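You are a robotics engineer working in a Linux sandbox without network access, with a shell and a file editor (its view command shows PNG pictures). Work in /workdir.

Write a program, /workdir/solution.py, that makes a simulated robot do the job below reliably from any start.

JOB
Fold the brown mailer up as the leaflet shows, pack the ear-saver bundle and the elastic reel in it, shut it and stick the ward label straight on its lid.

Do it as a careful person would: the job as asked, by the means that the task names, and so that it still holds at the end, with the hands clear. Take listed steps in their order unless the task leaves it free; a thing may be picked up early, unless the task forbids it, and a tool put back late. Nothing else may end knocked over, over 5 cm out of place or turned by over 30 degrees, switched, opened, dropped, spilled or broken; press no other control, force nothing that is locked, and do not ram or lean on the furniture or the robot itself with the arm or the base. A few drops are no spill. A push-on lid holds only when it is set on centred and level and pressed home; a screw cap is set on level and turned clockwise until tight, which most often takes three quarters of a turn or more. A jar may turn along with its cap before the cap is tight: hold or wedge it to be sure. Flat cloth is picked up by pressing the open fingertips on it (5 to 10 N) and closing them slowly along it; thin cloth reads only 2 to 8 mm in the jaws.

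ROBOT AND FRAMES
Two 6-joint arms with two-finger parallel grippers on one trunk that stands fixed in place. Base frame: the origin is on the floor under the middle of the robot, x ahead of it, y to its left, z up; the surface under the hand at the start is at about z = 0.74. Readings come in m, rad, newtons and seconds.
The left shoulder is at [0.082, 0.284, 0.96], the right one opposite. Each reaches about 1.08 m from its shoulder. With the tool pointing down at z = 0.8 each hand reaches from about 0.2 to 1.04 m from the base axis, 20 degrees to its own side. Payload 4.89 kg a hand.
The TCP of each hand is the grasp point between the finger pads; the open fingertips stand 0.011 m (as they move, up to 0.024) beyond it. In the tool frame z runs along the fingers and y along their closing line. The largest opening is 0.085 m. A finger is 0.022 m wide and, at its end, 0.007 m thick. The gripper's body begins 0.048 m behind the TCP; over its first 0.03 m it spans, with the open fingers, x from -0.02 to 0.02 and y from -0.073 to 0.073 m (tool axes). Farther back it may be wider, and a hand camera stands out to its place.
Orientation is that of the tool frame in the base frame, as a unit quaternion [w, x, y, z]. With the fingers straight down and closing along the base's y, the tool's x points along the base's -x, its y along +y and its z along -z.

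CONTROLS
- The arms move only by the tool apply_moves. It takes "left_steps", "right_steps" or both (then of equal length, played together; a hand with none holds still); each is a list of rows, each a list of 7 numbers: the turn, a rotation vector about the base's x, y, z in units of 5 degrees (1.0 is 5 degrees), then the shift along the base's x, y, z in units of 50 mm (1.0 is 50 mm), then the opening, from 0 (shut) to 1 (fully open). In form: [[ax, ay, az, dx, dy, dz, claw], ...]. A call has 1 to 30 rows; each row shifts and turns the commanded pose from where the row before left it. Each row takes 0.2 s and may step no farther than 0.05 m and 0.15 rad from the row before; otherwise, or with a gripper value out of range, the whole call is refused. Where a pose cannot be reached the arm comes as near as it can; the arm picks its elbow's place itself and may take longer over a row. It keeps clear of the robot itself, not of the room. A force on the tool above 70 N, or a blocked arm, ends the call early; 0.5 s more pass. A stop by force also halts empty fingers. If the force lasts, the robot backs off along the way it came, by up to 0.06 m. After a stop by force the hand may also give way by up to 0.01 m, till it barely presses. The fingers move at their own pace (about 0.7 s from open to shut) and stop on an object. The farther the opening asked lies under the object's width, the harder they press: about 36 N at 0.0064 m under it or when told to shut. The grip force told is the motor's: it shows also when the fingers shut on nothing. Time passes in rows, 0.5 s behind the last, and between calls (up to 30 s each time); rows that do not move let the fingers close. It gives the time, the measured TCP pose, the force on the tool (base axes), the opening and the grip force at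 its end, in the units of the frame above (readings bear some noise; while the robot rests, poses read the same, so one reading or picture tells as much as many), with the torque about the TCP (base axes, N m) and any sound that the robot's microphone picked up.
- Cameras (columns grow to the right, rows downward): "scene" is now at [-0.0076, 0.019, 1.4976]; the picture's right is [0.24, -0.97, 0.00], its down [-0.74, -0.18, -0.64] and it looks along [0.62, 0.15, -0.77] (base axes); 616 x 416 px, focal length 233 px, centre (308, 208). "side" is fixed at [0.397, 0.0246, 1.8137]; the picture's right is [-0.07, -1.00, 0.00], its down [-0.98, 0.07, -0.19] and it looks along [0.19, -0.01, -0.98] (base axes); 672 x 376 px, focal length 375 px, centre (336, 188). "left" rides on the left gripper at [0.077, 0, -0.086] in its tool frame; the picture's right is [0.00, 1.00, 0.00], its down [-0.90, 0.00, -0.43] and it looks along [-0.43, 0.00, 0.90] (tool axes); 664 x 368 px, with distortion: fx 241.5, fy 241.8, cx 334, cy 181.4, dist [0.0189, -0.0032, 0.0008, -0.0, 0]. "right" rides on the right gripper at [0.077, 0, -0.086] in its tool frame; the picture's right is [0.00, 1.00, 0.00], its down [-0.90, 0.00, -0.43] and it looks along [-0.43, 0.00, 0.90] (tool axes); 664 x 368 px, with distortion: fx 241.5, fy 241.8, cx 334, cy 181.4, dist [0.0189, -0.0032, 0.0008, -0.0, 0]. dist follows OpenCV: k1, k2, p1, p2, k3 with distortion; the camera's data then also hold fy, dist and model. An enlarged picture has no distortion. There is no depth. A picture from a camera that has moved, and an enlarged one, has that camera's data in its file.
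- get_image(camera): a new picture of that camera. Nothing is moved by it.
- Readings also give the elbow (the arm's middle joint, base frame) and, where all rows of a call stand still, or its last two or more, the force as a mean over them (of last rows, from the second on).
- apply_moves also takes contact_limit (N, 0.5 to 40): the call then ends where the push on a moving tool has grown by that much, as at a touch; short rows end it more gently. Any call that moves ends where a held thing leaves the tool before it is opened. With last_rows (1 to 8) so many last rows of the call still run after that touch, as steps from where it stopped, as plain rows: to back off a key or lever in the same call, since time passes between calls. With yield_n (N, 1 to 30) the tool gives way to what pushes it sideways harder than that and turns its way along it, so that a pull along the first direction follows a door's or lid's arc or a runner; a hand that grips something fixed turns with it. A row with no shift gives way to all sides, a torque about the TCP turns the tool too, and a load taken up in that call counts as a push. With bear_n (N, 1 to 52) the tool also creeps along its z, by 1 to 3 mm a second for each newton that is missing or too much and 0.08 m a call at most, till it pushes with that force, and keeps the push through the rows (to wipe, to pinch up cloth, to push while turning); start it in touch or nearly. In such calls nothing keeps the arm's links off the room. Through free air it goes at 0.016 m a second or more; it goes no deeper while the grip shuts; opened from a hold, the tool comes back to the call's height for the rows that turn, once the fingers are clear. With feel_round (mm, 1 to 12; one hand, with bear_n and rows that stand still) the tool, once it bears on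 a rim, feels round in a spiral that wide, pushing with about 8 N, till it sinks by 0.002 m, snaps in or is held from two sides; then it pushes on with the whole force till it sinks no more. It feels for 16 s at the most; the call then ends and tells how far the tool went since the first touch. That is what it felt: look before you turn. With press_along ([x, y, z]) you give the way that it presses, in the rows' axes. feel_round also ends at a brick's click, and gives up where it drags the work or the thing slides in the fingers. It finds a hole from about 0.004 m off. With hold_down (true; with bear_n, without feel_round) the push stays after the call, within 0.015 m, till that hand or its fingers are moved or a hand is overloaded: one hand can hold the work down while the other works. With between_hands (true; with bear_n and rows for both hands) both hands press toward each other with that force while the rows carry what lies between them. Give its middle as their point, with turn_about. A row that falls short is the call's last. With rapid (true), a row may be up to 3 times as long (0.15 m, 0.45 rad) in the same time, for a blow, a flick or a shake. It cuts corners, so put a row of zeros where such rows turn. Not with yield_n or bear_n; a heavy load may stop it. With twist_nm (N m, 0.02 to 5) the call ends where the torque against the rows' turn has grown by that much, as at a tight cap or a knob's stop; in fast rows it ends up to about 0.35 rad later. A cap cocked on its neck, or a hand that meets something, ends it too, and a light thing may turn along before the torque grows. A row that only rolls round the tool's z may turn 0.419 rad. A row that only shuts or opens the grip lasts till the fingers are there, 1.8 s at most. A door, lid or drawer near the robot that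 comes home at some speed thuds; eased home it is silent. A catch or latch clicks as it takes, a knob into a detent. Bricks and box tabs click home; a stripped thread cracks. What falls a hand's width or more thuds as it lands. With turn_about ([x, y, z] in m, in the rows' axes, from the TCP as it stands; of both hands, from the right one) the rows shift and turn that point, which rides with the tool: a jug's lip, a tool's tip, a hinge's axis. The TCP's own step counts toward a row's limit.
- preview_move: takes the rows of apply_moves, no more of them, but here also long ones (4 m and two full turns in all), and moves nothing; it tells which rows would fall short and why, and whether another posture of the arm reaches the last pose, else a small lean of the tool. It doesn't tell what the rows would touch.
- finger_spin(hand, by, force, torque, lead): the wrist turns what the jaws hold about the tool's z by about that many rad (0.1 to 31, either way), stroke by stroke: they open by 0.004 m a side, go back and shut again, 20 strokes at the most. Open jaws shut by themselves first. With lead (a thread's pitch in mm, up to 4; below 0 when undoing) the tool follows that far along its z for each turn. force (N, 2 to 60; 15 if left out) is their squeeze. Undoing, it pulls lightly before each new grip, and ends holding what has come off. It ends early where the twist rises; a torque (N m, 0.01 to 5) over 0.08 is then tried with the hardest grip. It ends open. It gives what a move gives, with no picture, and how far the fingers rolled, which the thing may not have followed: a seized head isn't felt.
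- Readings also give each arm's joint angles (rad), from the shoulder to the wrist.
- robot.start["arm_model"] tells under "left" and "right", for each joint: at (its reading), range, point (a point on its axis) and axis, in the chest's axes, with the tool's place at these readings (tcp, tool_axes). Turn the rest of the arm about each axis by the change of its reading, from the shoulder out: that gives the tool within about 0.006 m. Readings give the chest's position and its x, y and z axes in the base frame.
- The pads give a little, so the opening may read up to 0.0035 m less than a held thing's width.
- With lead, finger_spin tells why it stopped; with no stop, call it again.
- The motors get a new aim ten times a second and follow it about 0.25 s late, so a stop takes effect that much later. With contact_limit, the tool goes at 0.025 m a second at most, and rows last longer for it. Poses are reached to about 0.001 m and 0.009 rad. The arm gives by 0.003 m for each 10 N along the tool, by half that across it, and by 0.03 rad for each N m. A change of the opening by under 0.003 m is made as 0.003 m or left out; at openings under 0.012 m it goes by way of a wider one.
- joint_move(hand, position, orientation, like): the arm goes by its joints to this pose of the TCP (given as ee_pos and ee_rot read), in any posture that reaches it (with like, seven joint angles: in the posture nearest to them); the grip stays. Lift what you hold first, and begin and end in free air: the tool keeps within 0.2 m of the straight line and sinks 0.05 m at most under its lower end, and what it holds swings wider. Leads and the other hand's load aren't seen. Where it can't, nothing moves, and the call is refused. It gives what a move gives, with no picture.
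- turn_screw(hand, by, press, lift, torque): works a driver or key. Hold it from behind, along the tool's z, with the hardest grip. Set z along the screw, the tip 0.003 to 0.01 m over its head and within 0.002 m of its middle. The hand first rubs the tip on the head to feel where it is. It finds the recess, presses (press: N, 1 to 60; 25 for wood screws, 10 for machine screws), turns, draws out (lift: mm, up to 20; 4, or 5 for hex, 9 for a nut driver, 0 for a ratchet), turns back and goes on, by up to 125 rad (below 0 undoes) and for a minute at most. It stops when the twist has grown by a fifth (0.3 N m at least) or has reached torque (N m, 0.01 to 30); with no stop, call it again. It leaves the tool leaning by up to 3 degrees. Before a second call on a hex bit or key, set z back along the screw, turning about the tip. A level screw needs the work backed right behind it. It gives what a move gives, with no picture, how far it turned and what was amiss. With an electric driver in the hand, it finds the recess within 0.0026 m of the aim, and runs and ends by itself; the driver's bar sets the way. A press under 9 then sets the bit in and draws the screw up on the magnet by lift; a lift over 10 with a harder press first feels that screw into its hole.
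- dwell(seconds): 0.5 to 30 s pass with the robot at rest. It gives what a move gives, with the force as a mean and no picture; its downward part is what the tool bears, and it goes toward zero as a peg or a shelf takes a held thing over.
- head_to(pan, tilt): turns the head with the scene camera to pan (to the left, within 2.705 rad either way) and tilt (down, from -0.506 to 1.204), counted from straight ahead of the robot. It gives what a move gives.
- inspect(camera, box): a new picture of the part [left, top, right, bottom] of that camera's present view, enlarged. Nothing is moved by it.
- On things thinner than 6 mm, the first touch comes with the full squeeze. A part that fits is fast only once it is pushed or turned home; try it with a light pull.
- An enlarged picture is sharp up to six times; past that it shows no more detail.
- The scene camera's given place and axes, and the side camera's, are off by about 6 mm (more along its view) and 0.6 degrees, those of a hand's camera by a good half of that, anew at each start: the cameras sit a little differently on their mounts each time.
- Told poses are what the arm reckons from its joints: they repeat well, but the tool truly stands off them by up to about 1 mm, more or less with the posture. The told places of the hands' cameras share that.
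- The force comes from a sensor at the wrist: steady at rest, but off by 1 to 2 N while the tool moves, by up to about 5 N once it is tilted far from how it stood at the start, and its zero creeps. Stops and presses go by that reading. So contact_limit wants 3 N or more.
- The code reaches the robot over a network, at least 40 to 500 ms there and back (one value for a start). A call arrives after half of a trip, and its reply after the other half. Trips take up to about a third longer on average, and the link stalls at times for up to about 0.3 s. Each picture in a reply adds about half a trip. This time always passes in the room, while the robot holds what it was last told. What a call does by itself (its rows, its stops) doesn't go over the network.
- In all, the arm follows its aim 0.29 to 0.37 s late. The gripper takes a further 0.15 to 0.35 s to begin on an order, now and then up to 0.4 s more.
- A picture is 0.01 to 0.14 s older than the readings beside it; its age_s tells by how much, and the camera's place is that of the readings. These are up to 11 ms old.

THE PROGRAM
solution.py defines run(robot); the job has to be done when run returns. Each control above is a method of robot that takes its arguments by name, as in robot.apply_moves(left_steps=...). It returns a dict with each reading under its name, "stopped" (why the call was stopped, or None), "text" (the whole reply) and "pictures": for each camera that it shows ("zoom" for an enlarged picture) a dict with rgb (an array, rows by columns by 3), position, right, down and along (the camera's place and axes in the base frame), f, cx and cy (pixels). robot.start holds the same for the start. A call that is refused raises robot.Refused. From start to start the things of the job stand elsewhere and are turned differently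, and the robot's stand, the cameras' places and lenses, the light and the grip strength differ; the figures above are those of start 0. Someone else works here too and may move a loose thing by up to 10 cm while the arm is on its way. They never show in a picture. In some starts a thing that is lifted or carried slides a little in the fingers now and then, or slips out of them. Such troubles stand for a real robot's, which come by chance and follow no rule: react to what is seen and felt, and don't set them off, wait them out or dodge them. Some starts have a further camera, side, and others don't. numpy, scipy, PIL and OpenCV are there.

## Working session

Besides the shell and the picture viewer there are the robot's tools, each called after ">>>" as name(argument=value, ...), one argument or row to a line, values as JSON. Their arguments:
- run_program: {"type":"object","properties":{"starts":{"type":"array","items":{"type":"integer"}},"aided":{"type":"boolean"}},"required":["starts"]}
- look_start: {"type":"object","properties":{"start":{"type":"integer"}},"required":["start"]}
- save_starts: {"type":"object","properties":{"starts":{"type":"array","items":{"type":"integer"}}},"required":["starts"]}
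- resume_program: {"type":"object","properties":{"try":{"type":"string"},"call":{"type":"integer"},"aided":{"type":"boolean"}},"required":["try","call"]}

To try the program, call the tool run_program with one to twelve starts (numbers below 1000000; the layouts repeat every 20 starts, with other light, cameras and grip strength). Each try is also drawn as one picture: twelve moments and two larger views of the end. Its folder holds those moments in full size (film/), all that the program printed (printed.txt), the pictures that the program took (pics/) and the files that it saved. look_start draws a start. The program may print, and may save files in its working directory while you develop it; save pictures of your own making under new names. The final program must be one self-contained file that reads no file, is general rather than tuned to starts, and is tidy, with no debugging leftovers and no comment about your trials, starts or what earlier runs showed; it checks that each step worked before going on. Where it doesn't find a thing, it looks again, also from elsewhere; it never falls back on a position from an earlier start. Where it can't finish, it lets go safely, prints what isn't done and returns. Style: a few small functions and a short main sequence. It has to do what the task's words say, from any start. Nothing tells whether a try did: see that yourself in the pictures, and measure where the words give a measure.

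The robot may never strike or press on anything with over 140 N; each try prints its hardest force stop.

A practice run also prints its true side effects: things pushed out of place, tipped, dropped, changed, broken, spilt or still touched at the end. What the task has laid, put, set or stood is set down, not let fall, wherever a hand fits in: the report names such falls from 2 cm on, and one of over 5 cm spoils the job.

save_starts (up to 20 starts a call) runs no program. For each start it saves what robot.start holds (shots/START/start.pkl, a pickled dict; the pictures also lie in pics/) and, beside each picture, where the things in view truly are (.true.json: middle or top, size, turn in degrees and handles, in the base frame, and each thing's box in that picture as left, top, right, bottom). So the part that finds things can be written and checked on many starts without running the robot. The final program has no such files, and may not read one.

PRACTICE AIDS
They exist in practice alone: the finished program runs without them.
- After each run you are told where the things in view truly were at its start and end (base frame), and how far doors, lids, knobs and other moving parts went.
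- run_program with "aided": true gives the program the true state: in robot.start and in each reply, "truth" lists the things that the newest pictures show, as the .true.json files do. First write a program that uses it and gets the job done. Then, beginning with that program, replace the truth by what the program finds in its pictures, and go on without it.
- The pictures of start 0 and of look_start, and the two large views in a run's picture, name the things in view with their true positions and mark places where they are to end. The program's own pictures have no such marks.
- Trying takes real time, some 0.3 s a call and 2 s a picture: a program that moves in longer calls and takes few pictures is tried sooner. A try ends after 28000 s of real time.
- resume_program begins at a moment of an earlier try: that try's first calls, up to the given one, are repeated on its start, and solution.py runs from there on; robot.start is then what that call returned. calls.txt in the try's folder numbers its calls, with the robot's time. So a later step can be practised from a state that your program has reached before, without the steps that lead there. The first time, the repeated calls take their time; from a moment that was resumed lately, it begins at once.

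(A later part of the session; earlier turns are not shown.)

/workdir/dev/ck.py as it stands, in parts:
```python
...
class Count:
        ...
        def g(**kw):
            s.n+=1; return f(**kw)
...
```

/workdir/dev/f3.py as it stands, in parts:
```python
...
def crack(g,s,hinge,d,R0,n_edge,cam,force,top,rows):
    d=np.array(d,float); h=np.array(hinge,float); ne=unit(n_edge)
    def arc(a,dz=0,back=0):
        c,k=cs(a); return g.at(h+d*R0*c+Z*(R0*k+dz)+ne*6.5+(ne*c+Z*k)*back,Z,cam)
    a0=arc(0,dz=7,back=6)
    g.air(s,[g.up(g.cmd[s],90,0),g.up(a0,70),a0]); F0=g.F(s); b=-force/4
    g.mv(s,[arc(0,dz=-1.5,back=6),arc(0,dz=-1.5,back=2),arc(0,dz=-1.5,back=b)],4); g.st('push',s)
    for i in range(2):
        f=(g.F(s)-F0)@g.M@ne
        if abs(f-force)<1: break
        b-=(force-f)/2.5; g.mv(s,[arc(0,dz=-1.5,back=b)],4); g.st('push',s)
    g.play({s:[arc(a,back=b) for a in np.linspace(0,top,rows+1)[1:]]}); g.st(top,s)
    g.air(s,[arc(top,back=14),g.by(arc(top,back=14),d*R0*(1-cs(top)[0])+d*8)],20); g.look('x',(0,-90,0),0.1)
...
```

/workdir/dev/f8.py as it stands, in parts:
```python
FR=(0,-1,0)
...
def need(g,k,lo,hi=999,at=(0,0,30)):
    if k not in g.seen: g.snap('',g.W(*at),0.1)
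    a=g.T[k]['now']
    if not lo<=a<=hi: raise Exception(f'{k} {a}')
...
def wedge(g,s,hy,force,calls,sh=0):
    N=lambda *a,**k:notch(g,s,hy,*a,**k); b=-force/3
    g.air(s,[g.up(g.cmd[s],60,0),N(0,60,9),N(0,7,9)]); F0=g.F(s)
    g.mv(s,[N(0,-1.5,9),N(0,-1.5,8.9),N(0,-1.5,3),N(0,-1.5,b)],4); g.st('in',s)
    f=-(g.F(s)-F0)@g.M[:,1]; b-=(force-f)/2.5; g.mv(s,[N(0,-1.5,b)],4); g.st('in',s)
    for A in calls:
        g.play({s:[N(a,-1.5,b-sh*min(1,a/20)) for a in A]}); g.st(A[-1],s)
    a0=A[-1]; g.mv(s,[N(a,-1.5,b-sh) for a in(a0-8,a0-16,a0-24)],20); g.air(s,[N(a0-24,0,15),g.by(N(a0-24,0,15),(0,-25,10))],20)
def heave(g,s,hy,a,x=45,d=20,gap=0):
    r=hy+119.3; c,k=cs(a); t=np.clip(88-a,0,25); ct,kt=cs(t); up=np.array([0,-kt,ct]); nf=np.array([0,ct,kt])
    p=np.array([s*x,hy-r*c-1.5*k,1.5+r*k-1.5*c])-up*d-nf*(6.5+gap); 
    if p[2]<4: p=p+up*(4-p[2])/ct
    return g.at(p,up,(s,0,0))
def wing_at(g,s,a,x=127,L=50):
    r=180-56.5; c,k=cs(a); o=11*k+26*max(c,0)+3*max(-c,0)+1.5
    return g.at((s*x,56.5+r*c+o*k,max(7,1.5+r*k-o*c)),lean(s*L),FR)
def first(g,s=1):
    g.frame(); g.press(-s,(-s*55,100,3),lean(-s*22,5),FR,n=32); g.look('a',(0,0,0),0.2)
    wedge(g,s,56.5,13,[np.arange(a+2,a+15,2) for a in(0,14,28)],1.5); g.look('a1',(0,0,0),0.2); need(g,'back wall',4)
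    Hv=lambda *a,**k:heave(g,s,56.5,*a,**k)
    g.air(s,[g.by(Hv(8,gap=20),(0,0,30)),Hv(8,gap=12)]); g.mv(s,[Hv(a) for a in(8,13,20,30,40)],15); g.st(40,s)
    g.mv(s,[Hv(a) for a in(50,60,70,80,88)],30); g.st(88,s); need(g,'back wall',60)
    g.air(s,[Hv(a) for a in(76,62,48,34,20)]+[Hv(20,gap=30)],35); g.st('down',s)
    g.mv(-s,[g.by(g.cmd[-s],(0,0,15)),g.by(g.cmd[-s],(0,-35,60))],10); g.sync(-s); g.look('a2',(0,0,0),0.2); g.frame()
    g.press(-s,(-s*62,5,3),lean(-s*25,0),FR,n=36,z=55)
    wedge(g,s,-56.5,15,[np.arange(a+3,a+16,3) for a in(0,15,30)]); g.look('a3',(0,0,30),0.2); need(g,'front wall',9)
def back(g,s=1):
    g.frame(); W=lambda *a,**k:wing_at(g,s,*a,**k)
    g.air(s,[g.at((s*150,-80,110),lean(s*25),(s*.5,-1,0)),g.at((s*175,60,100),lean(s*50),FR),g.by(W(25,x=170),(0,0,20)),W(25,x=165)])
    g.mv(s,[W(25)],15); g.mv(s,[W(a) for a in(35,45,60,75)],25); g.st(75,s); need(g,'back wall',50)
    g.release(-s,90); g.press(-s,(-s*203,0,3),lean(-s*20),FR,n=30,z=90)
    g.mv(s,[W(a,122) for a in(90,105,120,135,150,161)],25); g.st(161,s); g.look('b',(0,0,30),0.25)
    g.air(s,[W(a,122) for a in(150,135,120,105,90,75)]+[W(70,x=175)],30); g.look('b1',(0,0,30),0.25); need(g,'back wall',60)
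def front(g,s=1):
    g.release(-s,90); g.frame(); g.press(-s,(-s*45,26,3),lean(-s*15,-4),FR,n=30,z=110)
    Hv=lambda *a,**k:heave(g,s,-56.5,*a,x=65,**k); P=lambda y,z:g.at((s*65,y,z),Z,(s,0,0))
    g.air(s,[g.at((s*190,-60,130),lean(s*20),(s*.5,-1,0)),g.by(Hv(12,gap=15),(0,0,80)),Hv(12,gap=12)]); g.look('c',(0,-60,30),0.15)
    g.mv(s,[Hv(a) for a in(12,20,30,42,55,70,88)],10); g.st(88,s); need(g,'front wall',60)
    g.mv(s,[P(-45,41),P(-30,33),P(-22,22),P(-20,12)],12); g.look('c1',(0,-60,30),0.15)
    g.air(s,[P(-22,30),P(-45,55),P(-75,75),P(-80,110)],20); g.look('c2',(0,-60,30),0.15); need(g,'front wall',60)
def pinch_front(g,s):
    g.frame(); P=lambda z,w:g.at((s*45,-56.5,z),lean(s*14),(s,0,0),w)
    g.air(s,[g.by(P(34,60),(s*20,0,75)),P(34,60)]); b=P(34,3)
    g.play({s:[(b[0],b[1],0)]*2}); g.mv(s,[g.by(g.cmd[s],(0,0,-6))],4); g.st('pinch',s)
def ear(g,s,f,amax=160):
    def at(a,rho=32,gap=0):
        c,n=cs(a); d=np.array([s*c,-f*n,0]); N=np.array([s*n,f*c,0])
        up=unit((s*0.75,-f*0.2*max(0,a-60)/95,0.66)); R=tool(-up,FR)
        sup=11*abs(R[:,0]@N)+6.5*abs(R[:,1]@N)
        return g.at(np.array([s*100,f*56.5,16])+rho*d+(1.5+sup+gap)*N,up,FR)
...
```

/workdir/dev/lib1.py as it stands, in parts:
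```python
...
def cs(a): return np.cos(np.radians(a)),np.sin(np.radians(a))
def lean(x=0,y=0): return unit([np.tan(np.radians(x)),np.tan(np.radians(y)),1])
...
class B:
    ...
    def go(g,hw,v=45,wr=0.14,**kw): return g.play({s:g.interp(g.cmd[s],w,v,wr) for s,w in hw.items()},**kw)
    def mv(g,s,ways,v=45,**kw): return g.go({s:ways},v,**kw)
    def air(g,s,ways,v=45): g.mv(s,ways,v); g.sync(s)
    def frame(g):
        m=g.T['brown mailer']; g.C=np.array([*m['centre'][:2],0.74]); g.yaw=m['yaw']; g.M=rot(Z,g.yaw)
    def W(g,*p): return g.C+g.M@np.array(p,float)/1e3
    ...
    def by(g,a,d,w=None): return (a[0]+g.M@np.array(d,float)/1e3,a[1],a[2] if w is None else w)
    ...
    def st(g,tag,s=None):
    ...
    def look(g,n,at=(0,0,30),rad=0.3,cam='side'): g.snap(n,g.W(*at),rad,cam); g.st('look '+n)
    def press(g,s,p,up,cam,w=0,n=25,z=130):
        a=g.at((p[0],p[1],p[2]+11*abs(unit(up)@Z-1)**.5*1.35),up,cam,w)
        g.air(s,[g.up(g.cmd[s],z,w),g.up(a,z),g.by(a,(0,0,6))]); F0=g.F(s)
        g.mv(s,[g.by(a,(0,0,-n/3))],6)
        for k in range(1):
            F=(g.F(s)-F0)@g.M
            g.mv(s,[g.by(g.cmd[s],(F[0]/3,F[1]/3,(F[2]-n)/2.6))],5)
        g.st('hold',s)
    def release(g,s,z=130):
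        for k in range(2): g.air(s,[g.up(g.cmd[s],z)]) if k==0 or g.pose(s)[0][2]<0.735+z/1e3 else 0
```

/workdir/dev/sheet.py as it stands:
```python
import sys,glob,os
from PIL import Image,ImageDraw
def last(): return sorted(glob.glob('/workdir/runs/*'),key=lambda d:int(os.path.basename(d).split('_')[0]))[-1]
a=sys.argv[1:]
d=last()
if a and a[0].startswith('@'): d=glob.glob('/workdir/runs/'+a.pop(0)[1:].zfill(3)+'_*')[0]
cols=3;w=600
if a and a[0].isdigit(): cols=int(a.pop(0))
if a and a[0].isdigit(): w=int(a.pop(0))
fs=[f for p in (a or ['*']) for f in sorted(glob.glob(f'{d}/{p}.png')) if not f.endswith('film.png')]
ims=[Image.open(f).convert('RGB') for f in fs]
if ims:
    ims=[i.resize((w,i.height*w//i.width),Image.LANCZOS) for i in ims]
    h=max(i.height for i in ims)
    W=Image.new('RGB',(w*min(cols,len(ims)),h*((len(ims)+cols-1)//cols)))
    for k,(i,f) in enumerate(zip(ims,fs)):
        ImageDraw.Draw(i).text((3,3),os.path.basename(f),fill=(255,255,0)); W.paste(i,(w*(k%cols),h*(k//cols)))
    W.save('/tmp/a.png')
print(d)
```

View /tmp/a.png

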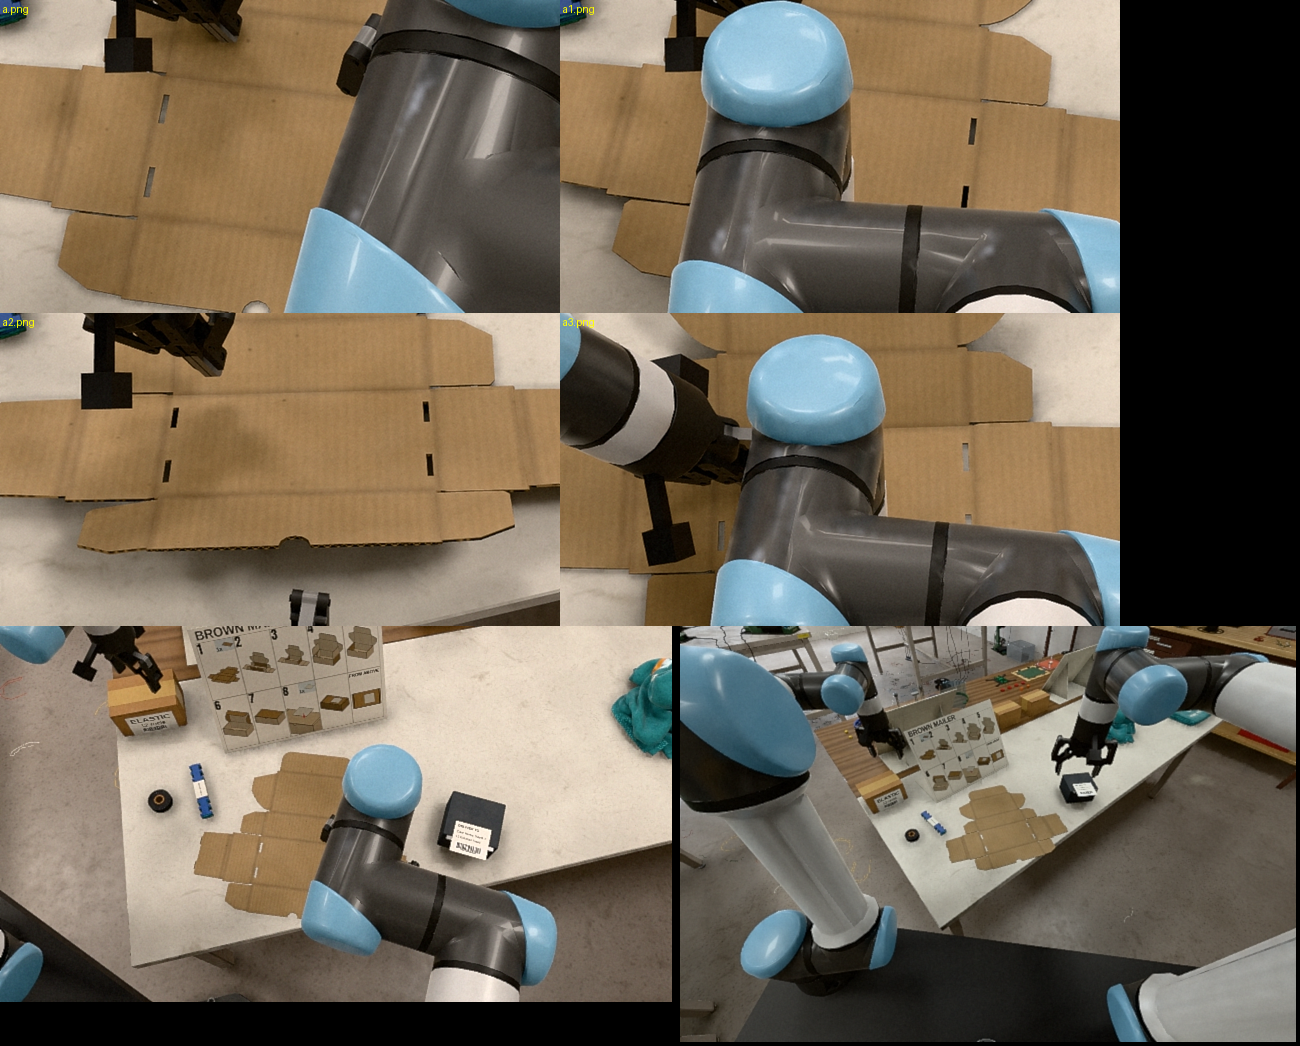

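```bash
cd /workdir/dev; python - <<'E'
s=open('f8.py').read()
a=s.index('def heave'); b=s.index('def wing_at')
s=s[:a]+'''def heave(g,s,base,wall,x=55,d=20,gap=0):
    c,k=cs(base); cw,kw=cs(wall); ct,kt=cs(np.clip(88-wall,0,25)); up=np.array([0,-kt,ct]); nf=np.array([0,ct,kt])
    p=np.array([s*x,56.5-113*c-62.8*cw-1.5*kw,1.5+113*k+62.8*kw-1.5*cw])-up*d-nf*(6.5+gap)
    if p[2]<4: p=p+up*(4-p[2])/ct
    return g.at(p,up,(s,0,0))
'''+s[b:]
a=s.index('def first'); b=s.index('def pinch_front')
s=s[:a]+'''def first(g,s=1):
    g.frame(); g.press(-s,(-s*55,100,3),lean(-s*22,5),FR,n=32)
    wedge(g,s,56.5,13,[np.arange(a+2,a+15,2) for a in(0,14,28)],1.5); g.look('a1',(0,0,0),0.2); need(g,'back wall',4)
    Hv=lambda a,**k:heave(g,s,a,a,**k)
    g.air(s,[g.by(Hv(8,gap=20),(0,0,30)),Hv(8,gap=12)]); g.mv(s,[Hv(a) for a in(8,13,20,30,40,50,58)],20); g.st(58,s); need(g,'back wall',45)
    g.mv(s,[Hv(a) for a in(46,34,22,12)],30); g.st('down',s)
    g.release(-s,70); g.st('rel',s)
    def P(a,dz=0):
        c,k=cs(a); return g.at((-s*45,56.5-87*c+11+1.5*k,4.7+87*k+dz),lean(-s*15),FR)
    g.air(-s,[P(42),P(34)]); g.mv(-s,[P(a) for a in(27,20,12)],10); g.st('p12',-s)
    g.go({-s:[P(9),P(6),P(3),P(0),P(0,-5),P(0,-11)],s:[heave(g,s,b,w) for b,w in((9,18),(6,25),(3,31),(0,37),(0,39),(0,41))]},10); g.st('p0',-s)
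    g.mv(s,[heave(g,s,0,w) for w in(50,62)],10); g.st(62,s); need(g,'front wall',45)
    g.air(s,[heave(g,s,0,w) for w in(50,38,26)]+[heave(g,s,0,20,gap=25)],20); g.look('a3',(0,0,30),0.2)
def back(g,s=1):
    g.frame(); W=lambda *a,**k:wing_at(g,s,*a,**k)
    g.air(s,[g.at((s*150,-80,110),lean(s*25),(s*.5,-1,0)),g.at((s*175,60,100),lean(s*50),FR),g.by(W(12,x=170),(0,0,20)),W(12,x=165)]); g.look('b0',(100,100,30),0.2)
    g.mv(s,[W(12)],15); g.mv(s,[W(a) for a in(22,35,45,60,75,90,100)],25); g.st(100,s); need(g,'back wall',70)
    g.mv(s,[W(a) for a in(85,70,55,40)],35); g.st(40,s)
    g.release(-s,90); g.press(-s,(-s*203,0,3),lean(-s*20),FR,n=30,z=90)
    g.mv(s,[W(a,122) for a in(55,70,90,105,120,135,150,161)],25); g.st(161,s); g.look('b',(0,0,30),0.25)
    g.air(s,[W(a,122) for a in(150,135,120,105,90,75)]+[W(70,x=175)],30); g.look('b1',(0,0,30),0.25); need(g,'back wall',60)
def front(g,s=1):
    g.release(-s,90); g.frame(); g.press(-s,(-s*45,26,3),lean(-s*15,-4),FR,n=30,z=110)
    Hv=lambda a,**k:heave(g,s,0,a,x=65,**k); P=lambda y,z:g.at((s*65,y,z),Z,(s,0,0))
    g.air(s,[g.at((s*190,-60,130),lean(s*20),(s*.5,-1,0)),g.by(Hv(15,gap=15),(0,0,80)),Hv(15,gap=12)]); g.look('c',(0,-60,30),0.15)
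    g.mv(s,[Hv(a) for a in(15,22,30,42,55,70,88)],10); g.st(88,s); need(g,'front wall',60)
    g.mv(s,[P(-45,41),P(-30,33),P(-22,22),P(-20,12)],12); g.look('c1',(0,-60,30),0.15)
    g.air(s,[P(-22,30),P(-45,55),P(-75,75),P(-80,110)],20); g.look('c2',(0,-60,30),0.15); need(g,'front wall',60)
'''+s[b:]
open('f9.py','w').write(s)
E
./mk lib1.py ck.py f9.py
```

```text
(no output)
```

>>> run_program(
  starts=[14],
  aided=true,
)

```text
start 14: the program ran to its end; ended at 27 s after 12 calls; force stops 0; side effects: sp mailer back is still touched; picture: runs/023_start14/film.png
truly, at the start (base frame, m): brown mailer middle [0.561, -0.001, 0.741], turned -65.0 degrees; ear-saver bundle middle [0.587, 0.301, 0.749], turned 50.0 degrees; brown mailer inside top [0.564, 0.001, 0.743], turned -65.0 degrees; elastic reel middle [0.515, 0.365, 0.749], turned -49.0 degrees; ward label middle [0.782, -0.295, 0.815], turned -75.0 degrees; small stock carton middle [0.7, 0.544, 0.785], turned -45.0 degrees; brown mailer right front ear middle [0.534, -0.15, 0.741], turned to -0.0 degrees (shut 90.0, open 0.0); brown mailer right outer wall middle [0.617, -0.123, 0.741], turned to -0.0 degrees (shut 90.0, open 0.0); brown mailer right wall top middle [0.632, -0.155, 0.741], turned to 0.0 degrees (shut 90.0, open 0.0); brown mailer right inner wall middle [0.646, -0.186, 0.741], turned to 0.0 degrees (shut 90.0, open 0.0); brown mailer left lid wing middle [0.671, 0.177, 0.741], turned to 0.0 degrees (shut 90.0, open 0.0); brown mailer front wall middle [0.481, -0.037, 0.741], turned to 0.0 degrees (shut 90.0, open 0.0); leaflet middle [0.918, 0.241, 0.873], turned -44.0 degrees; brown mailer right back ear middle [0.692, -0.078, 0.741], turned to 0.0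 degrees (shut 90.0, open 0.0); brown mailer left back ear middle [0.587, 0.149, 0.741], turned to 0.0 degrees (shut 90.0, open 0.0); brown mailer left inner wall middle [0.475, 0.185, 0.741], turned to 0.0 degrees (shut 90.0, open 0.0)
truly, at the end (base frame, m): brown mailer middle [0.564, -0.001, 0.744], turned -65.0 degrees; ear-saver bundle middle [0.587, 0.301, 0.749], turned 50.0 degrees; brown mailer inside top [0.567, 0.001, 0.746], turned -65.0 degrees; elastic reel middle [0.515, 0.365, 0.749], turned -49.0 degrees; ward label middle [0.782, -0.295, 0.815], turned -75.0 degrees; brown mailer left back ear middle [0.589, 0.149, 0.742], turned to 0.4 degrees (shut 90.0, open 0.0); brown mailer back wall middle [0.643, 0.037, 0.741], turned to 2.8 degrees (shut 90.0, open 0.0); brown mailer left lid wing middle [0.673, 0.178, 0.742], turned to 0.6 degrees (shut 90.0, open 0.0); brown mailer lid middle [0.721, 0.074, 0.742], turned to 0.4 degrees (shut 90.0, open 0.0); brown mailer front wall middle [0.484, -0.038, 0.749], turned to -0.3 degrees (shut 90.0, open 0.0); brown mailer left outer wall middle [0.506, 0.122, 0.744], turned to 0.2 degrees (shut 90.0, open 0.0); brown mailer left wall top middle [0.491, 0.153, 0.745], turned to -0.0 degrees (shut 90.0, open 0.0); brown mailer left front ear middle [0.432, 0.076, 0.748], turned to -0.0 degrees (shut 90.0, open 0.0); brown mailer right front ear middle [0.538, -0.15, 0.749], turned to -0.0 degrees (shut 90.0, open 0.0); brown mailer tuck flap middle [0.796, 0.109, 0.742], turned to -0.0 degrees (shut 90.0, open 0.0); brown mailer left inner wall middle [0.477, 0.184, 0.745], turned to -0.0 degrees (shut 90.0, open 0.0)
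truly, parts that move: brown mailer right front ear turns from 90 (shut) to 0 (open) degrees: -0 at the start, -0 to -0 on the way, -0 at the end; brown mailer right outer wall turns from 90 (shut) to 0 (open) degrees: -0 at the start, -0 to -0 on the way, -0 at the end; brown mailer right wall top turns from 90 (shut) to 0 (open) degrees: 0 at the start, 0 to 0 on the way, 0 at the end; brown mailer right inner wall turns from 90 (shut) to 0 (open) degrees: 0 at the start, 0 to 0 on the way, 0 at the end; brown mailer left lid wing turns from 90 (shut) to 0 (open) degrees: 0 at the start, 0 to 0.6 on the way, 0.6 at the end; brown mailer front wall turns from 90 (shut) to 0 (open) degrees: 0 at the start, -0.3 to 11.2 on the way, -0.3 at the end; brown mailer right back ear turns from 90 (shut) to 0 (open) degrees: 0 at the start, 0 to 0 on the way, 0 at the end; brown mailer left back ear turns from 90 (shut) to 0 (open) degrees: 0 at the start, 0 to 0.4 on the way, 0.4 at the end
```

```bash
cd /workdir; dev/lg
```

```text
## 023_start14
hold tip[-54.6 100.1 3.3] e[0.0 1.3 13.5] F[-4.2 -3.5 28.8] w0 O[0.4 -0.1 0.4]  box(0 0 2 0 0)
in tip[1.5 -122.6 -1.1] e[1.5 -4.5 0.4] F[2.5 -14.7 4.6] w0 O[-3.5 2.0 27.8]  box(-0 2 2 0 0)
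in tip[1.5 -122.5 -1.1] e[1.5 -3.3 0.4] F[3.2 -11.9 3.9] w0 O[-3.3 2.2 27.5]  box(-0 2 2 0 0)
14 tip[1.6 -117.4 40.2] e[1.6 -3.9 -0.6] F[2.1 -10.7 1.8] w0 O[-2.9 1.8 28.3] bw=10 fw=7 box(0 3 12 0 11)
28 tip[1.8 -102.2 81.1] e[1.7 -3.5 0.4] F[4.3 -11.5 4.6] w0 O[-2.4 2.8 27.1] bw=23 fw=11 low=1 box(0 8 24 0 23)
42 tip[0.0 -74.7 115.5] e[0.0 0.0 -0.0] F[-0.5 0.0 0.5] w0 O[-3.0 2.1 27.9] bw=3 box(1 3 4 0 3)
look a1  bw=3 box(1 3 4 0 3)
need if not lo<=a<=hi: raise Exception(f'{k} {a}') ^^^^^^^^^^^^^^^^^^^^^^^^^^^ Exception: back wall 2.8
```

```bash
cd /workdir/dev; python - <<'E'
s=open('f9.py').read()
s=s.replace("wedge(g,s,56.5,13,[np.arange(a+2,a+15,2) for a in(0,14,28)],1.5); g.look('a1',(0,0,0),0.2); need(g,'back wall',4)",
"wedge(g,s,56.5,(9,9,12)[VAR%3],[np.r_[1,3,np.arange(7,48,(4,7,7)[VAR%3])]],1.5); g.look('a1',(0,0,0),0.2); need(g,'back wall',2)")
s=s.replace("b=-force/3","b=-force/4")
s=s.replace("if p[2]<4: p=p+up*(4-p[2])/ct","if p[2]<2.5: p=p+up*(2.5-p[2])/ct")
s=s.replace("[g.by(Hv(8,gap=20),(0,0,30)),Hv(8,gap=12)]); g.mv(s,[Hv(a) for a in(8,13,20,30,40,50,58)],20)","[g.by(Hv(4,gap=28),(0,0,30)),Hv(4,gap=20)]); g.mv(s,[Hv(4,d=12),Hv(8,d=14)]+[Hv(a) for a in(13,20,30,40,50,58)],12)")
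open('f9.py','w').write(s)
E
./mk lib1.py ck.py f9.py
```

```text
(no output)
```

>>> run_program(
  starts=[74,94,114],
  aided=true,
)

```text
start 74: the program ran to its end; ended at 72 s after 35 calls; force stops 0; side effects: sp mailer left inner is still touched; picture: runs/024_start74/film.png
truly, at the start (base frame, m): brown mailer middle [0.561, -0.001, 0.741], turned -65.0 degrees; ear-saver bundle middle [0.587, 0.301, 0.749], turned 50.0 degrees; brown mailer inside top [0.564, 0.001, 0.743], turned -65.0 degrees; elastic reel middle [0.515, 0.365, 0.749], turned -49.0 degrees; ward label middle [0.782, -0.295, 0.815], turned -75.0 degrees; brown mailer right front ear middle [0.534, -0.15, 0.741], turned to -0.0 degrees (shut 90.0, open 0.0); brown mailer right outer wall middle [0.617, -0.123, 0.741], turned to -0.0 degrees (shut 90.0, open 0.0); brown mailer right wall top middle [0.632, -0.155, 0.741], turned to 0.0 degrees (shut 90.0, open 0.0); brown mailer front wall middle [0.481, -0.037, 0.741], turned to 0.0 degrees (shut 90.0, open 0.0); brown mailer right inner wall middle [0.646, -0.186, 0.741], turned to 0.0 degrees (shut 90.0, open 0.0); brown mailer right back ear middle [0.692, -0.078, 0.741], turned to 0.0 degrees (shut 90.0, open 0.0); small stock carton middle [0.7, 0.544, 0.785], turned -45.0 degrees; brown mailer back wall middle [0.641, 0.036, 0.741], turned to -0.0 degrees (shut 90.0, open 0.0); brown mailer left front ear middle [0.43, 0.077, 0.741], turned to -0.0 degrees (shut 90.0, open 0.0); brown mailer right lid wing middle [0.768, -0.032, 0.741], turned to 0.0 degrees (shut 90.0, open 0.0); brown mailer left outer wall middle [0.504, 0.122, 0.741], turned to -0.0 degrees (shut 90.0, open 0.0)
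truly, at the end (base frame, m): brown mailer middle [0.563, 0.003, 0.742], turned -63.0 degrees; ear-saver bundle middle [0.587, 0.301, 0.749], turned 50.0 degrees; brown mailer inside top [0.566, 0.005, 0.743], turned -63.0 degrees; elastic reel middle [0.515, 0.365, 0.749], turned -49.0 degrees; ward label middle [0.782, -0.295, 0.815], turned -75.0 degrees; brown mailer left inner wall middle [0.471, 0.185, 0.741], turned to 0.7 degrees (shut 90.0, open 0.0); brown mailer left wall top middle [0.487, 0.155, 0.741], turned to -0.7 degrees (shut 90.0, open 0.0); brown mailer left outer wall middle [0.502, 0.123, 0.741], turned to -0.0 degrees (shut 90.0, open 0.0); brown mailer right lid wing middle [0.695, -0.058, 0.855], turned to 24.5 degrees (shut 90.0, open 0.0); brown mailer left back ear middle [0.568, 0.145, 0.769], turned to -1.2 degrees (shut 90.0, open 0.0); brown mailer left front ear middle [0.433, 0.077, 0.756], turned to -0.0 degrees (shut 90.0, open 0.0); brown mailer right back ear middle [0.68, -0.078, 0.769], turned to -1.2 degrees (shut 90.0, open 0.0); brown mailer left lid wing middle [0.6, 0.15, 0.852], turned to 0.6 degrees (shut 90.0, open 0.0); brown mailer right inner wall middle [0.654, -0.18, 0.742], turned to -0.0 degrees (shut 90.0, open 0.0); brown mailer right wall top middle [0.639, -0.149, 0.742], turned to -0.0 degrees (shut 90.0, open 0.0); brown mailer right outer wall middle [0.623, -0.118, 0.742], turned to 0.0 degrees (shut 90.0, open 0.0)
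truly, parts that move: brown mailer right front ear turns from 90 (shut) to 0 (open) degrees: -0 at the start, -0 to -0 on the way, -0 at the end; brown mailer right outer wall turns from 90 (shut) to 0 (open) degrees: -0 at the start, -0 to 0.9 on the way, 0 at the end; brown mailer right wall top turns from 90 (shut) to 0 (open) degrees: 0 at the start, 0 to 0 on the way, -0 at the end; brown mailer front wall turns from 90 (shut) to 0 (open) degrees: 0 at the start, -0.4 to 63.7 on the way, 29.5 at the end; brown mailer right inner wall turns from 90 (shut) to 0 (open) degrees: 0 at the start, 0 to 0 on the way, -0 at the end; brown mailer right back ear turns from 90 (shut) to 0 (open) degrees: 0 at the start, -2.4 to 0.1 on the way, -1.2 at the end; brown mailer back wall turns from 90 (shut) to 0 (open) degrees: -0 at the start, -0.1 to 88.7 on the way, 36.4 at the end; brown mailer left front ear turns from 90 (shut) to 0 (open) degrees: -0 at the start, -0 to -0 on the way, -0 at the end

start 94: the program ran to its end; ended at 21 s after 10 calls; force stops 0; side effects: sp mailer back is still touched; picture: runs/024_start94/film.png
truly, at the start (base frame, m): brown mailer middle [0.561, -0.001, 0.741], turned -65.0 degrees; ear-saver bundle middle [0.587, 0.301, 0.749], turned 50.0 degrees; brown mailer inside top [0.564, 0.001, 0.743], turned -65.0 degrees; elastic reel middle [0.515, 0.365, 0.749], turned -49.0 degrees; ward label middle [0.782, -0.295, 0.815], turned -75.0 degrees; small stock carton middle [0.7, 0.544, 0.785], turned -45.0 degrees; leaflet middle [0.918, 0.241, 0.873], turned -44.0 degrees; brown mailer left lid wing middle [0.671, 0.177, 0.741], turned to 0.0 degrees (shut 90.0, open 0.0); brown mailer right wall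 top middle [0.632, -0.155, 0.741], turned to 0.0 degrees (shut 90.0, open 0.0); brown mailer right outer wall middle [0.617, -0.123, 0.741], turned to -0.0 degrees (shut 90.0, open 0.0); brown mailer right inner wall middle [0.646, -0.186, 0.741], turned to 0.0 degrees (shut 90.0, open 0.0); brown mailer right front ear middle [0.534, -0.15, 0.741], turned to -0.0 degrees (shut 90.0, open 0.0); brown mailer right back ear middle [0.692, -0.078, 0.741], turned to 0.0 degrees (shut 90.0, open 0.0); brown mailer left back ear middle [0.587, 0.149, 0.741], turned to 0.0 degrees (shut 90.0, open 0.0); brown mailer front wall middle [0.481, -0.037, 0.741], turned to 0.0 degrees (shut 90.0, open 0.0); brown mailer tuck flap middle [0.794, 0.107, 0.741], turned to -0.0 degrees (shut 90.0, open 0.0)
truly, at the end (base frame, m): brown mailer middle [0.562, -0.001, 0.743], turned -65.0 degrees; ear-saver bundle middle [0.587, 0.301, 0.749], turned 50.0 degrees; brown mailer inside top [0.565, 0.001, 0.745], turned -65.0 degrees; elastic reel middle [0.515, 0.365, 0.749], turned -49.0 degrees; ward label middle [0.782, -0.295, 0.815], turned -75.0 degrees; brown mailer left back ear middle [0.587, 0.149, 0.742], turned to 0.3 degrees (shut 90.0, open 0.0); brown mailer back wall middle [0.641, 0.036, 0.741], turned to 1.6 degrees (shut 90.0, open 0.0); brown mailer left lid wing middle [0.671, 0.177, 0.742], turned to 0.6 degrees (shut 90.0, open 0.0); brown mailer lid middle [0.72, 0.073, 0.742], turned to 0.4 degrees (shut 90.0, open 0.0); brown mailer front wall middle [0.482, -0.038, 0.745], turned to -0.8 degrees (shut 90.0, open 0.0); brown mailer left outer wall middle [0.505, 0.121, 0.743], turned to 0.3 degrees (shut 90.0, open 0.0); brown mailer left wall top middle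 [0.49, 0.153, 0.743], turned to -0.0 degrees (shut 90.0, open 0.0); brown mailer right front ear middle [0.536, -0.151, 0.745], turned to -0.0 degrees (shut 90.0, open 0.0); brown mailer left front ear middle [0.43, 0.076, 0.745], turned to -0.0 degrees (shut 90.0, open 0.0); brown mailer tuck flap middle [0.795, 0.108, 0.742], turned to -0.0 degrees (shut 90.0, open 0.0); brown mailer left inner wall middle [0.475, 0.184, 0.744], turned to -0.0 degrees (shut 90.0, open 0.0)
truly, parts that move: brown mailer left lid wing turns from 90 (shut) to 0 (open) degrees: 0 at the start, 0 to 0.6 on the way, 0.6 at the end; brown mailer right wall top turns from 90 (shut) to 0 (open) degrees: 0 at the start, 0 to 0 on the way, 0 at the end; brown mailer right outer wall turns from 90 (shut) to 0 (open) degrees: -0 at the start, -0 to -0 on the way, -0 at the end; brown mailer right inner wall turns from 90 (shut) to 0 (open) degrees: 0 at the start, 0 to 0 on the way, 0 at the end; brown mailer right front ear turns from 90 (shut) to 0 (open) degrees: -0 at the start, -0 to -0 on the way, -0 at the end; brown mailer right back ear turns from 90 (shut) to 0 (open) degrees: 0 at the start, 0 to 0 on the way, 0 at the end; brown mailer left back ear turns from 90 (shut) to 0 (open) degrees: 0 at the start, 0 to 0.3 on the way, 0.3 at the end; brown mailer front wall turns from 90 (shut) to 0 (open) degrees: 0 at the start, -0.8 to 0 on the way, -0.8 at the end

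start 114: the program ran to its end; ended at 29 s after 12 calls; force stops 0; side effects: sp mailer front is still touched; sp mailer back is still touched; picture: runs/024_start114/film.png
truly, at the start (base frame, m): brown mailer middle [0.561, -0.001, 0.741], turned -65.0 degrees; ear-saver bundle middle [0.587, 0.301, 0.749], turned 50.0 degrees; brown mailer inside top [0.564, 0.001, 0.743], turned -65.0 degrees; elastic reel middle [0.515, 0.365, 0.749], turned -49.0 degrees; ward label middle [0.782, -0.295, 0.815], turned -75.0 degrees; brown mailer right front ear middle [0.534, -0.15, 0.741], turned to -0.0 degrees (shut 90.0, open 0.0); brown mailer right outer wall middle [0.617, -0.123, 0.741], turned to -0.0 degrees (shut 90.0, open 0.0); brown mailer right wall top middle [0.632, -0.155, 0.741], turned to 0.0 degrees (shut 90.0, open 0.0); brown mailer right inner wall middle [0.646, -0.186, 0.741], turned to 0.0 degrees (shut 90.0, open 0.0); brown mailer front wall middle [0.481, -0.037, 0.741], turned to 0.0 degrees (shut 90.0, open 0.0); leaflet middle [0.918, 0.241, 0.873], turned -44.0 degrees; brown mailer right back ear middle [0.692, -0.078, 0.741], turned to 0.0 degrees (shut 90.0, open 0.0); brown mailer left lid wing middle [0.671, 0.177, 0.741], turned to 0.0 degrees (shut 90.0, open 0.0); brown mailer back wall middle [0.641, 0.036, 0.741], turned to -0.0 degrees (shut 90.0, open 0.0); small stock carton middle [0.7, 0.544, 0.785], turned -45.0 degrees; brown mailer left back ear middle [0.587, 0.149, 0.741], turned to 0.0 degrees (shut 90.0, open 0.0)
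truly, at the end (base frame, m): brown mailer middle [0.578, 0.006, 0.779], turned -64.0 degrees; ear-saver bundle middle [0.587, 0.301, 0.749], turned 50.0 degrees; brown mailer inside top [0.581, 0.007, 0.778], turned -64.0 degrees; elastic reel middle [0.515, 0.365, 0.749], turned -49.0 degrees; ward label middle [0.782, -0.295, 0.815], turned -75.0 degrees; brown mailer left back ear middle [0.589, 0.15, 0.742], turned to 0.3 degrees (shut 90.0, open 0.0); brown mailer back wall middle [0.645, 0.038, 0.742], turned to 40.8 degrees (shut 90.0, open 0.0); brown mailer front wall middle [0.536, -0.015, 0.847], turned to 41.7 degrees (shut 90.0, open 0.0); brown mailer right front ear middle [0.591, -0.127, 0.846], turned to -0.0 degrees (shut 90.0, open 0.0); brown mailer left lid wing middle [0.672, 0.18, 0.742], turned to 0.6 degrees (shut 90.0, open 0.0); brown mailer lid middle [0.722, 0.076, 0.741], turned to 0.5 degrees (shut 90.0, open 0.0); brown mailer left outer wall middle [0.519, 0.127, 0.78], turned to 1.6 degrees (shut 90.0, open 0.0); brown mailer left wall top middle [0.505, 0.159, 0.78], turned to -0.0 degrees (shut 90.0, open 0.0); brown mailer right outer wall middle [0.637, -0.116, 0.779], turned to 0.6 degrees (shut 90.0, open 0.0); brown mailer left inner wall middle [0.49, 0.19, 0.781], turned to -0.0 degrees (shut 90.0, open 0.0); brown mailer left front ear middle [0.482, 0.098, 0.846], turned to -0.0 degrees (shut 90.0, open 0.0)
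truly, parts that move: brown mailer right front ear turns from 90 (shut) to 0 (open) degrees: -0 at the start, -0 to -0 on the way, -0 at the end; brown mailer right outer wall turns from 90 (shut) to 0 (open) degrees: -0 at the start, -0 to 0.6 on the way, 0.6 at the end; brown mailer right wall top turns from 90 (shut) to 0 (open) degrees: 0 at the start, 0 to 0 on the way, 0 at the end; brown mailer right inner wall turns from 90 (shut) to 0 (open) degrees: 0 at the start, 0 to 0 on the way, 0 at the end; brown mailer front wall turns from 90 (shut) to 0 (open) degrees: 0 at the start, -0.3 to 41.7 on the way, 41.7 at the end; brown mailer right back ear turns from 90 (shut) to 0 (open) degrees: 0 at the start, 0 to 0 on the way, 0 at the end; brown mailer left lid wing turns from 90 (shut) to 0 (open) degrees: 0 at the start, 0 to 0.6 on the way, 0.6 at the end; brown mailer back wall turns from 90 (shut) to 0 (open) degrees: -0 at the start, -0.1 to 40.8 on the way, 40.8 at the end
```

```bash
cd /workdir; dev/lg
```

```text
## 024_start114
hold tip[-54.7 100.2 3.2] e[0.8 1.0 13.3] F[-2.0 -4.9 28.6] w0 O[0.0 -0.1 0.1]  box(0 0 2 0 0)
in tip[1.0 -123.9 -0.2] e[1.0 -4.6 1.3] F[1.3 -14.7 9.7] w0 O[-1.4 -2.2 27.4]  box(-0 1 2 0 0)
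in tip[1.0 -123.7 -0.2] e[1.0 -3.5 1.3] F[2.6 -13.4 9.8] w0 O[-1.2 -2.0 27.4]  box(-0 1 2 0 0)
42 tip[0.6 -75.3 115.6] e[0.7 0.2 -0.7] F[0.2 0.1 2.1] w0 O[-1.5 -1.1 27.9] bw=2 box(-0 2 4 0 3)
look a1  bw=2 box(-0 2 4 0 3)
58 tip[55.7 -36.5 130.0] e[0.6 -1.1 1.1] F[2.1 -5.8 2.9] w0 O[-2.0 4.9 26.7] bw=41 fw=42 low=2 box(1 18 39 1 41)
need if not lo<=a<=hi: raise Exception(f'{k} {a}') ^^^^^^^^^^^^^^^^^^^^^^^^^^^ Exception: back wall 40.8
## 024_start74
hold tip[-55.2 100.7 3.3] e[0.3 1.6 12.5] F[-0.8 -0.5 29.0] w0 O[0.5 -0.2 -0.2]  box(0 0 2 0 0)
in tip[0.9 -124.6 -0.5] e[1.0 -4.5 1.0] F[1.0 -14.4 6.9] w0 O[-0.6 0.7 27.9]  box(0 0 2 0 0)
in tip[1.0 -124.8 -0.5] e[1.0 -2.6 1.0] F[1.4 -6.5 5.0] w0 O[-0.6 0.3 28.2]  box(0 0 2 0 0)
47 tip[0.5 -66.2 129.9] e[0.5 0.2 1.0] F[0.9 -1.0 3.2] w0 O[-0.6 0.4 28.4] bw=4 box(0 1 6 0 4)
look a1  bw=4 box(0 1 6 0 4)
58 tip[54.9 -35.7 127.9] e[-0.2 -0.2 -1.0] F[0.4 -1.6 -0.5] w0 O[-4.7 10.9 26.6] bw=49 fw=23 low=2 row=1 box(1 26 45 1 50)
down tip[55.0 -112.8 15.3] e[-0.1 0.4 -0.4] F[0.1 0.5 0.6] w0 O[-5.0 9.8 26.9] bw=18 fw=14 low=2 row=1 box(2 8 19 1 18)
rel tip[55.1 -112.6 15.2] e[-0.0 0.6 -0.5] F[0.1 0.6 0.3] w0 O[0.4 0.6 -1.0] bw=18 fw=14 low=1 row=1 box(-2 3 19 -1 18)
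p12 tip[-45.2 -17.3 22.2] e[-0.2 0.1 -0.6] F[0.1 -0.2 -0.7] w0 O[-0.1 0.4 0.2] bw=18 fw=14 low=1 row=1 box(-2 1 13 -1 12)
p0 tip[-44.9 -17.9 2.6] e[0.1 1.4 8.9] F[-1.3 2.2 22.2] w0 O[0.6 -3.4 -3.0] bw=18 fw=42 lbe=1 low=1 box(-3 4 1 2 0)
62 tip[54.6 -84.0 34.0] e[-0.4 0.8 -1.3] F[0.3 -2.6 -3.2] w0 O[-1.1 2.1 21.9] bw=18 fw=64 lbe=1 low=1 box(-2 4 1 2 0)
look a3  bw=18 fw=30 lbe=1 low=1 box(-2 4 1 2 0)
== first call 21 t=45.2 wall=89
look b0  bw=18 fw=30 lbe=1 low=1 box(0 0 1 0 0)
100 tip[127.6 48.1 125.6] e[0.7 0.2 0.1] F[0.7 1.8 -0.7] w0 O[-1.4 2.2 22.1] bw=89 fw=30 lbe=1 low=1 l=6 rlw=24 box(0 0 1 0 0)
40 tip[126.7 169.6 59.0] e[-0.2 0.1 -0.2] F[0.2 -0.1 -0.7] w0 O[-0.9 1.9 22.1] bw=37 fw=30 lbe=1 low=1 l=1 rlw=10 box(0 0 1 0 0)
hold tip[-203.0 0.6 3.0] e[0.2 1.3 10.7] F[-1.4 -2.4 29.7] w0 O[0.5 -0.0 -0.4] bw=36 lbe=1 l=1 rlw=10 box(-0 -1 2 0 0)
161 tip[122.6 -57.4 50.2] e[0.7 0.2 0.9] F[0.7 1.2 1.2] w0 O[-1.1 -2.2 29.9] lbe=-2 liw=1 lwt=-1 rbe=-2 rlw=51 box(-0 -1 2 0 0)
look b  lbe=-2 liw=1 lwt=-1 rbe=-2 rlw=51 box(-0 -1 2 0 0)
look b1  lbe=-1 liw=1 lwt=-1 rbe=-1 rlw=24 box(-0 -1 2 0 0)
need if not lo<=a<=hi: raise Exception(f'{k} {a}') ^^^^^^^^^^^^^^^^^^^^^^^^^^^ Exception: back wall 36.4
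## 024_start94
hold tip[-55.0 100.3 3.2] e[0.4 1.3 12.5] F[-3.1 -0.7 29.0] w0 O[0.1 0.0 0.2]  box(0 0 2 0 0)
in tip[0.5 -124.2 -0.2] e[0.4 -4.1 1.3] F[1.3 -14.4 6.7] w0 O[-2.6 0.2 28.1]  box(0 0 2 0 0)
in tip[0.4 -124.2 -0.2] e[0.3 -2.0 1.3] F[0.6 -8.7 5.2] w0 O[-3.0 0.1 28.4]  box(0 0 2 0 0)
42 tip[0.1 -76.6 117.2] e[-0.0 0.3 -0.5] F[0.4 -0.8 -1.4] w0 O[-3.0 -0.5 29.5] bw=2 fw=-1 box(0 1 3 0 2)
look a1  bw=2 fw=-1 box(0 1 3 0 2)
need if not lo<=a<=hi: raise Exception(f'{k} {a}') ^^^^^^^^^^^^^^^^^^^^^^^^^^^ Exception: back wall 1.6
```

```bash
cd /workdir
sed -i "s|if a and a\[0\].startswith('@'): d=glob.glob('/workdir/runs/'+a.pop(0)\[1:\].zfill(3)+'_\*')\[0\]|if a and a[0].startswith('@'): q=(a.pop(0)[1:]+':*').split(':'); d=glob.glob('/workdir/runs/'+q[0].zfill(3)+'_start'+q[1])[0]|" dev/sheet.py; python dev/sheet.py @24:74 2 560 b0 b b1 a3
```

```text
/workdir/runs/024_start74
```

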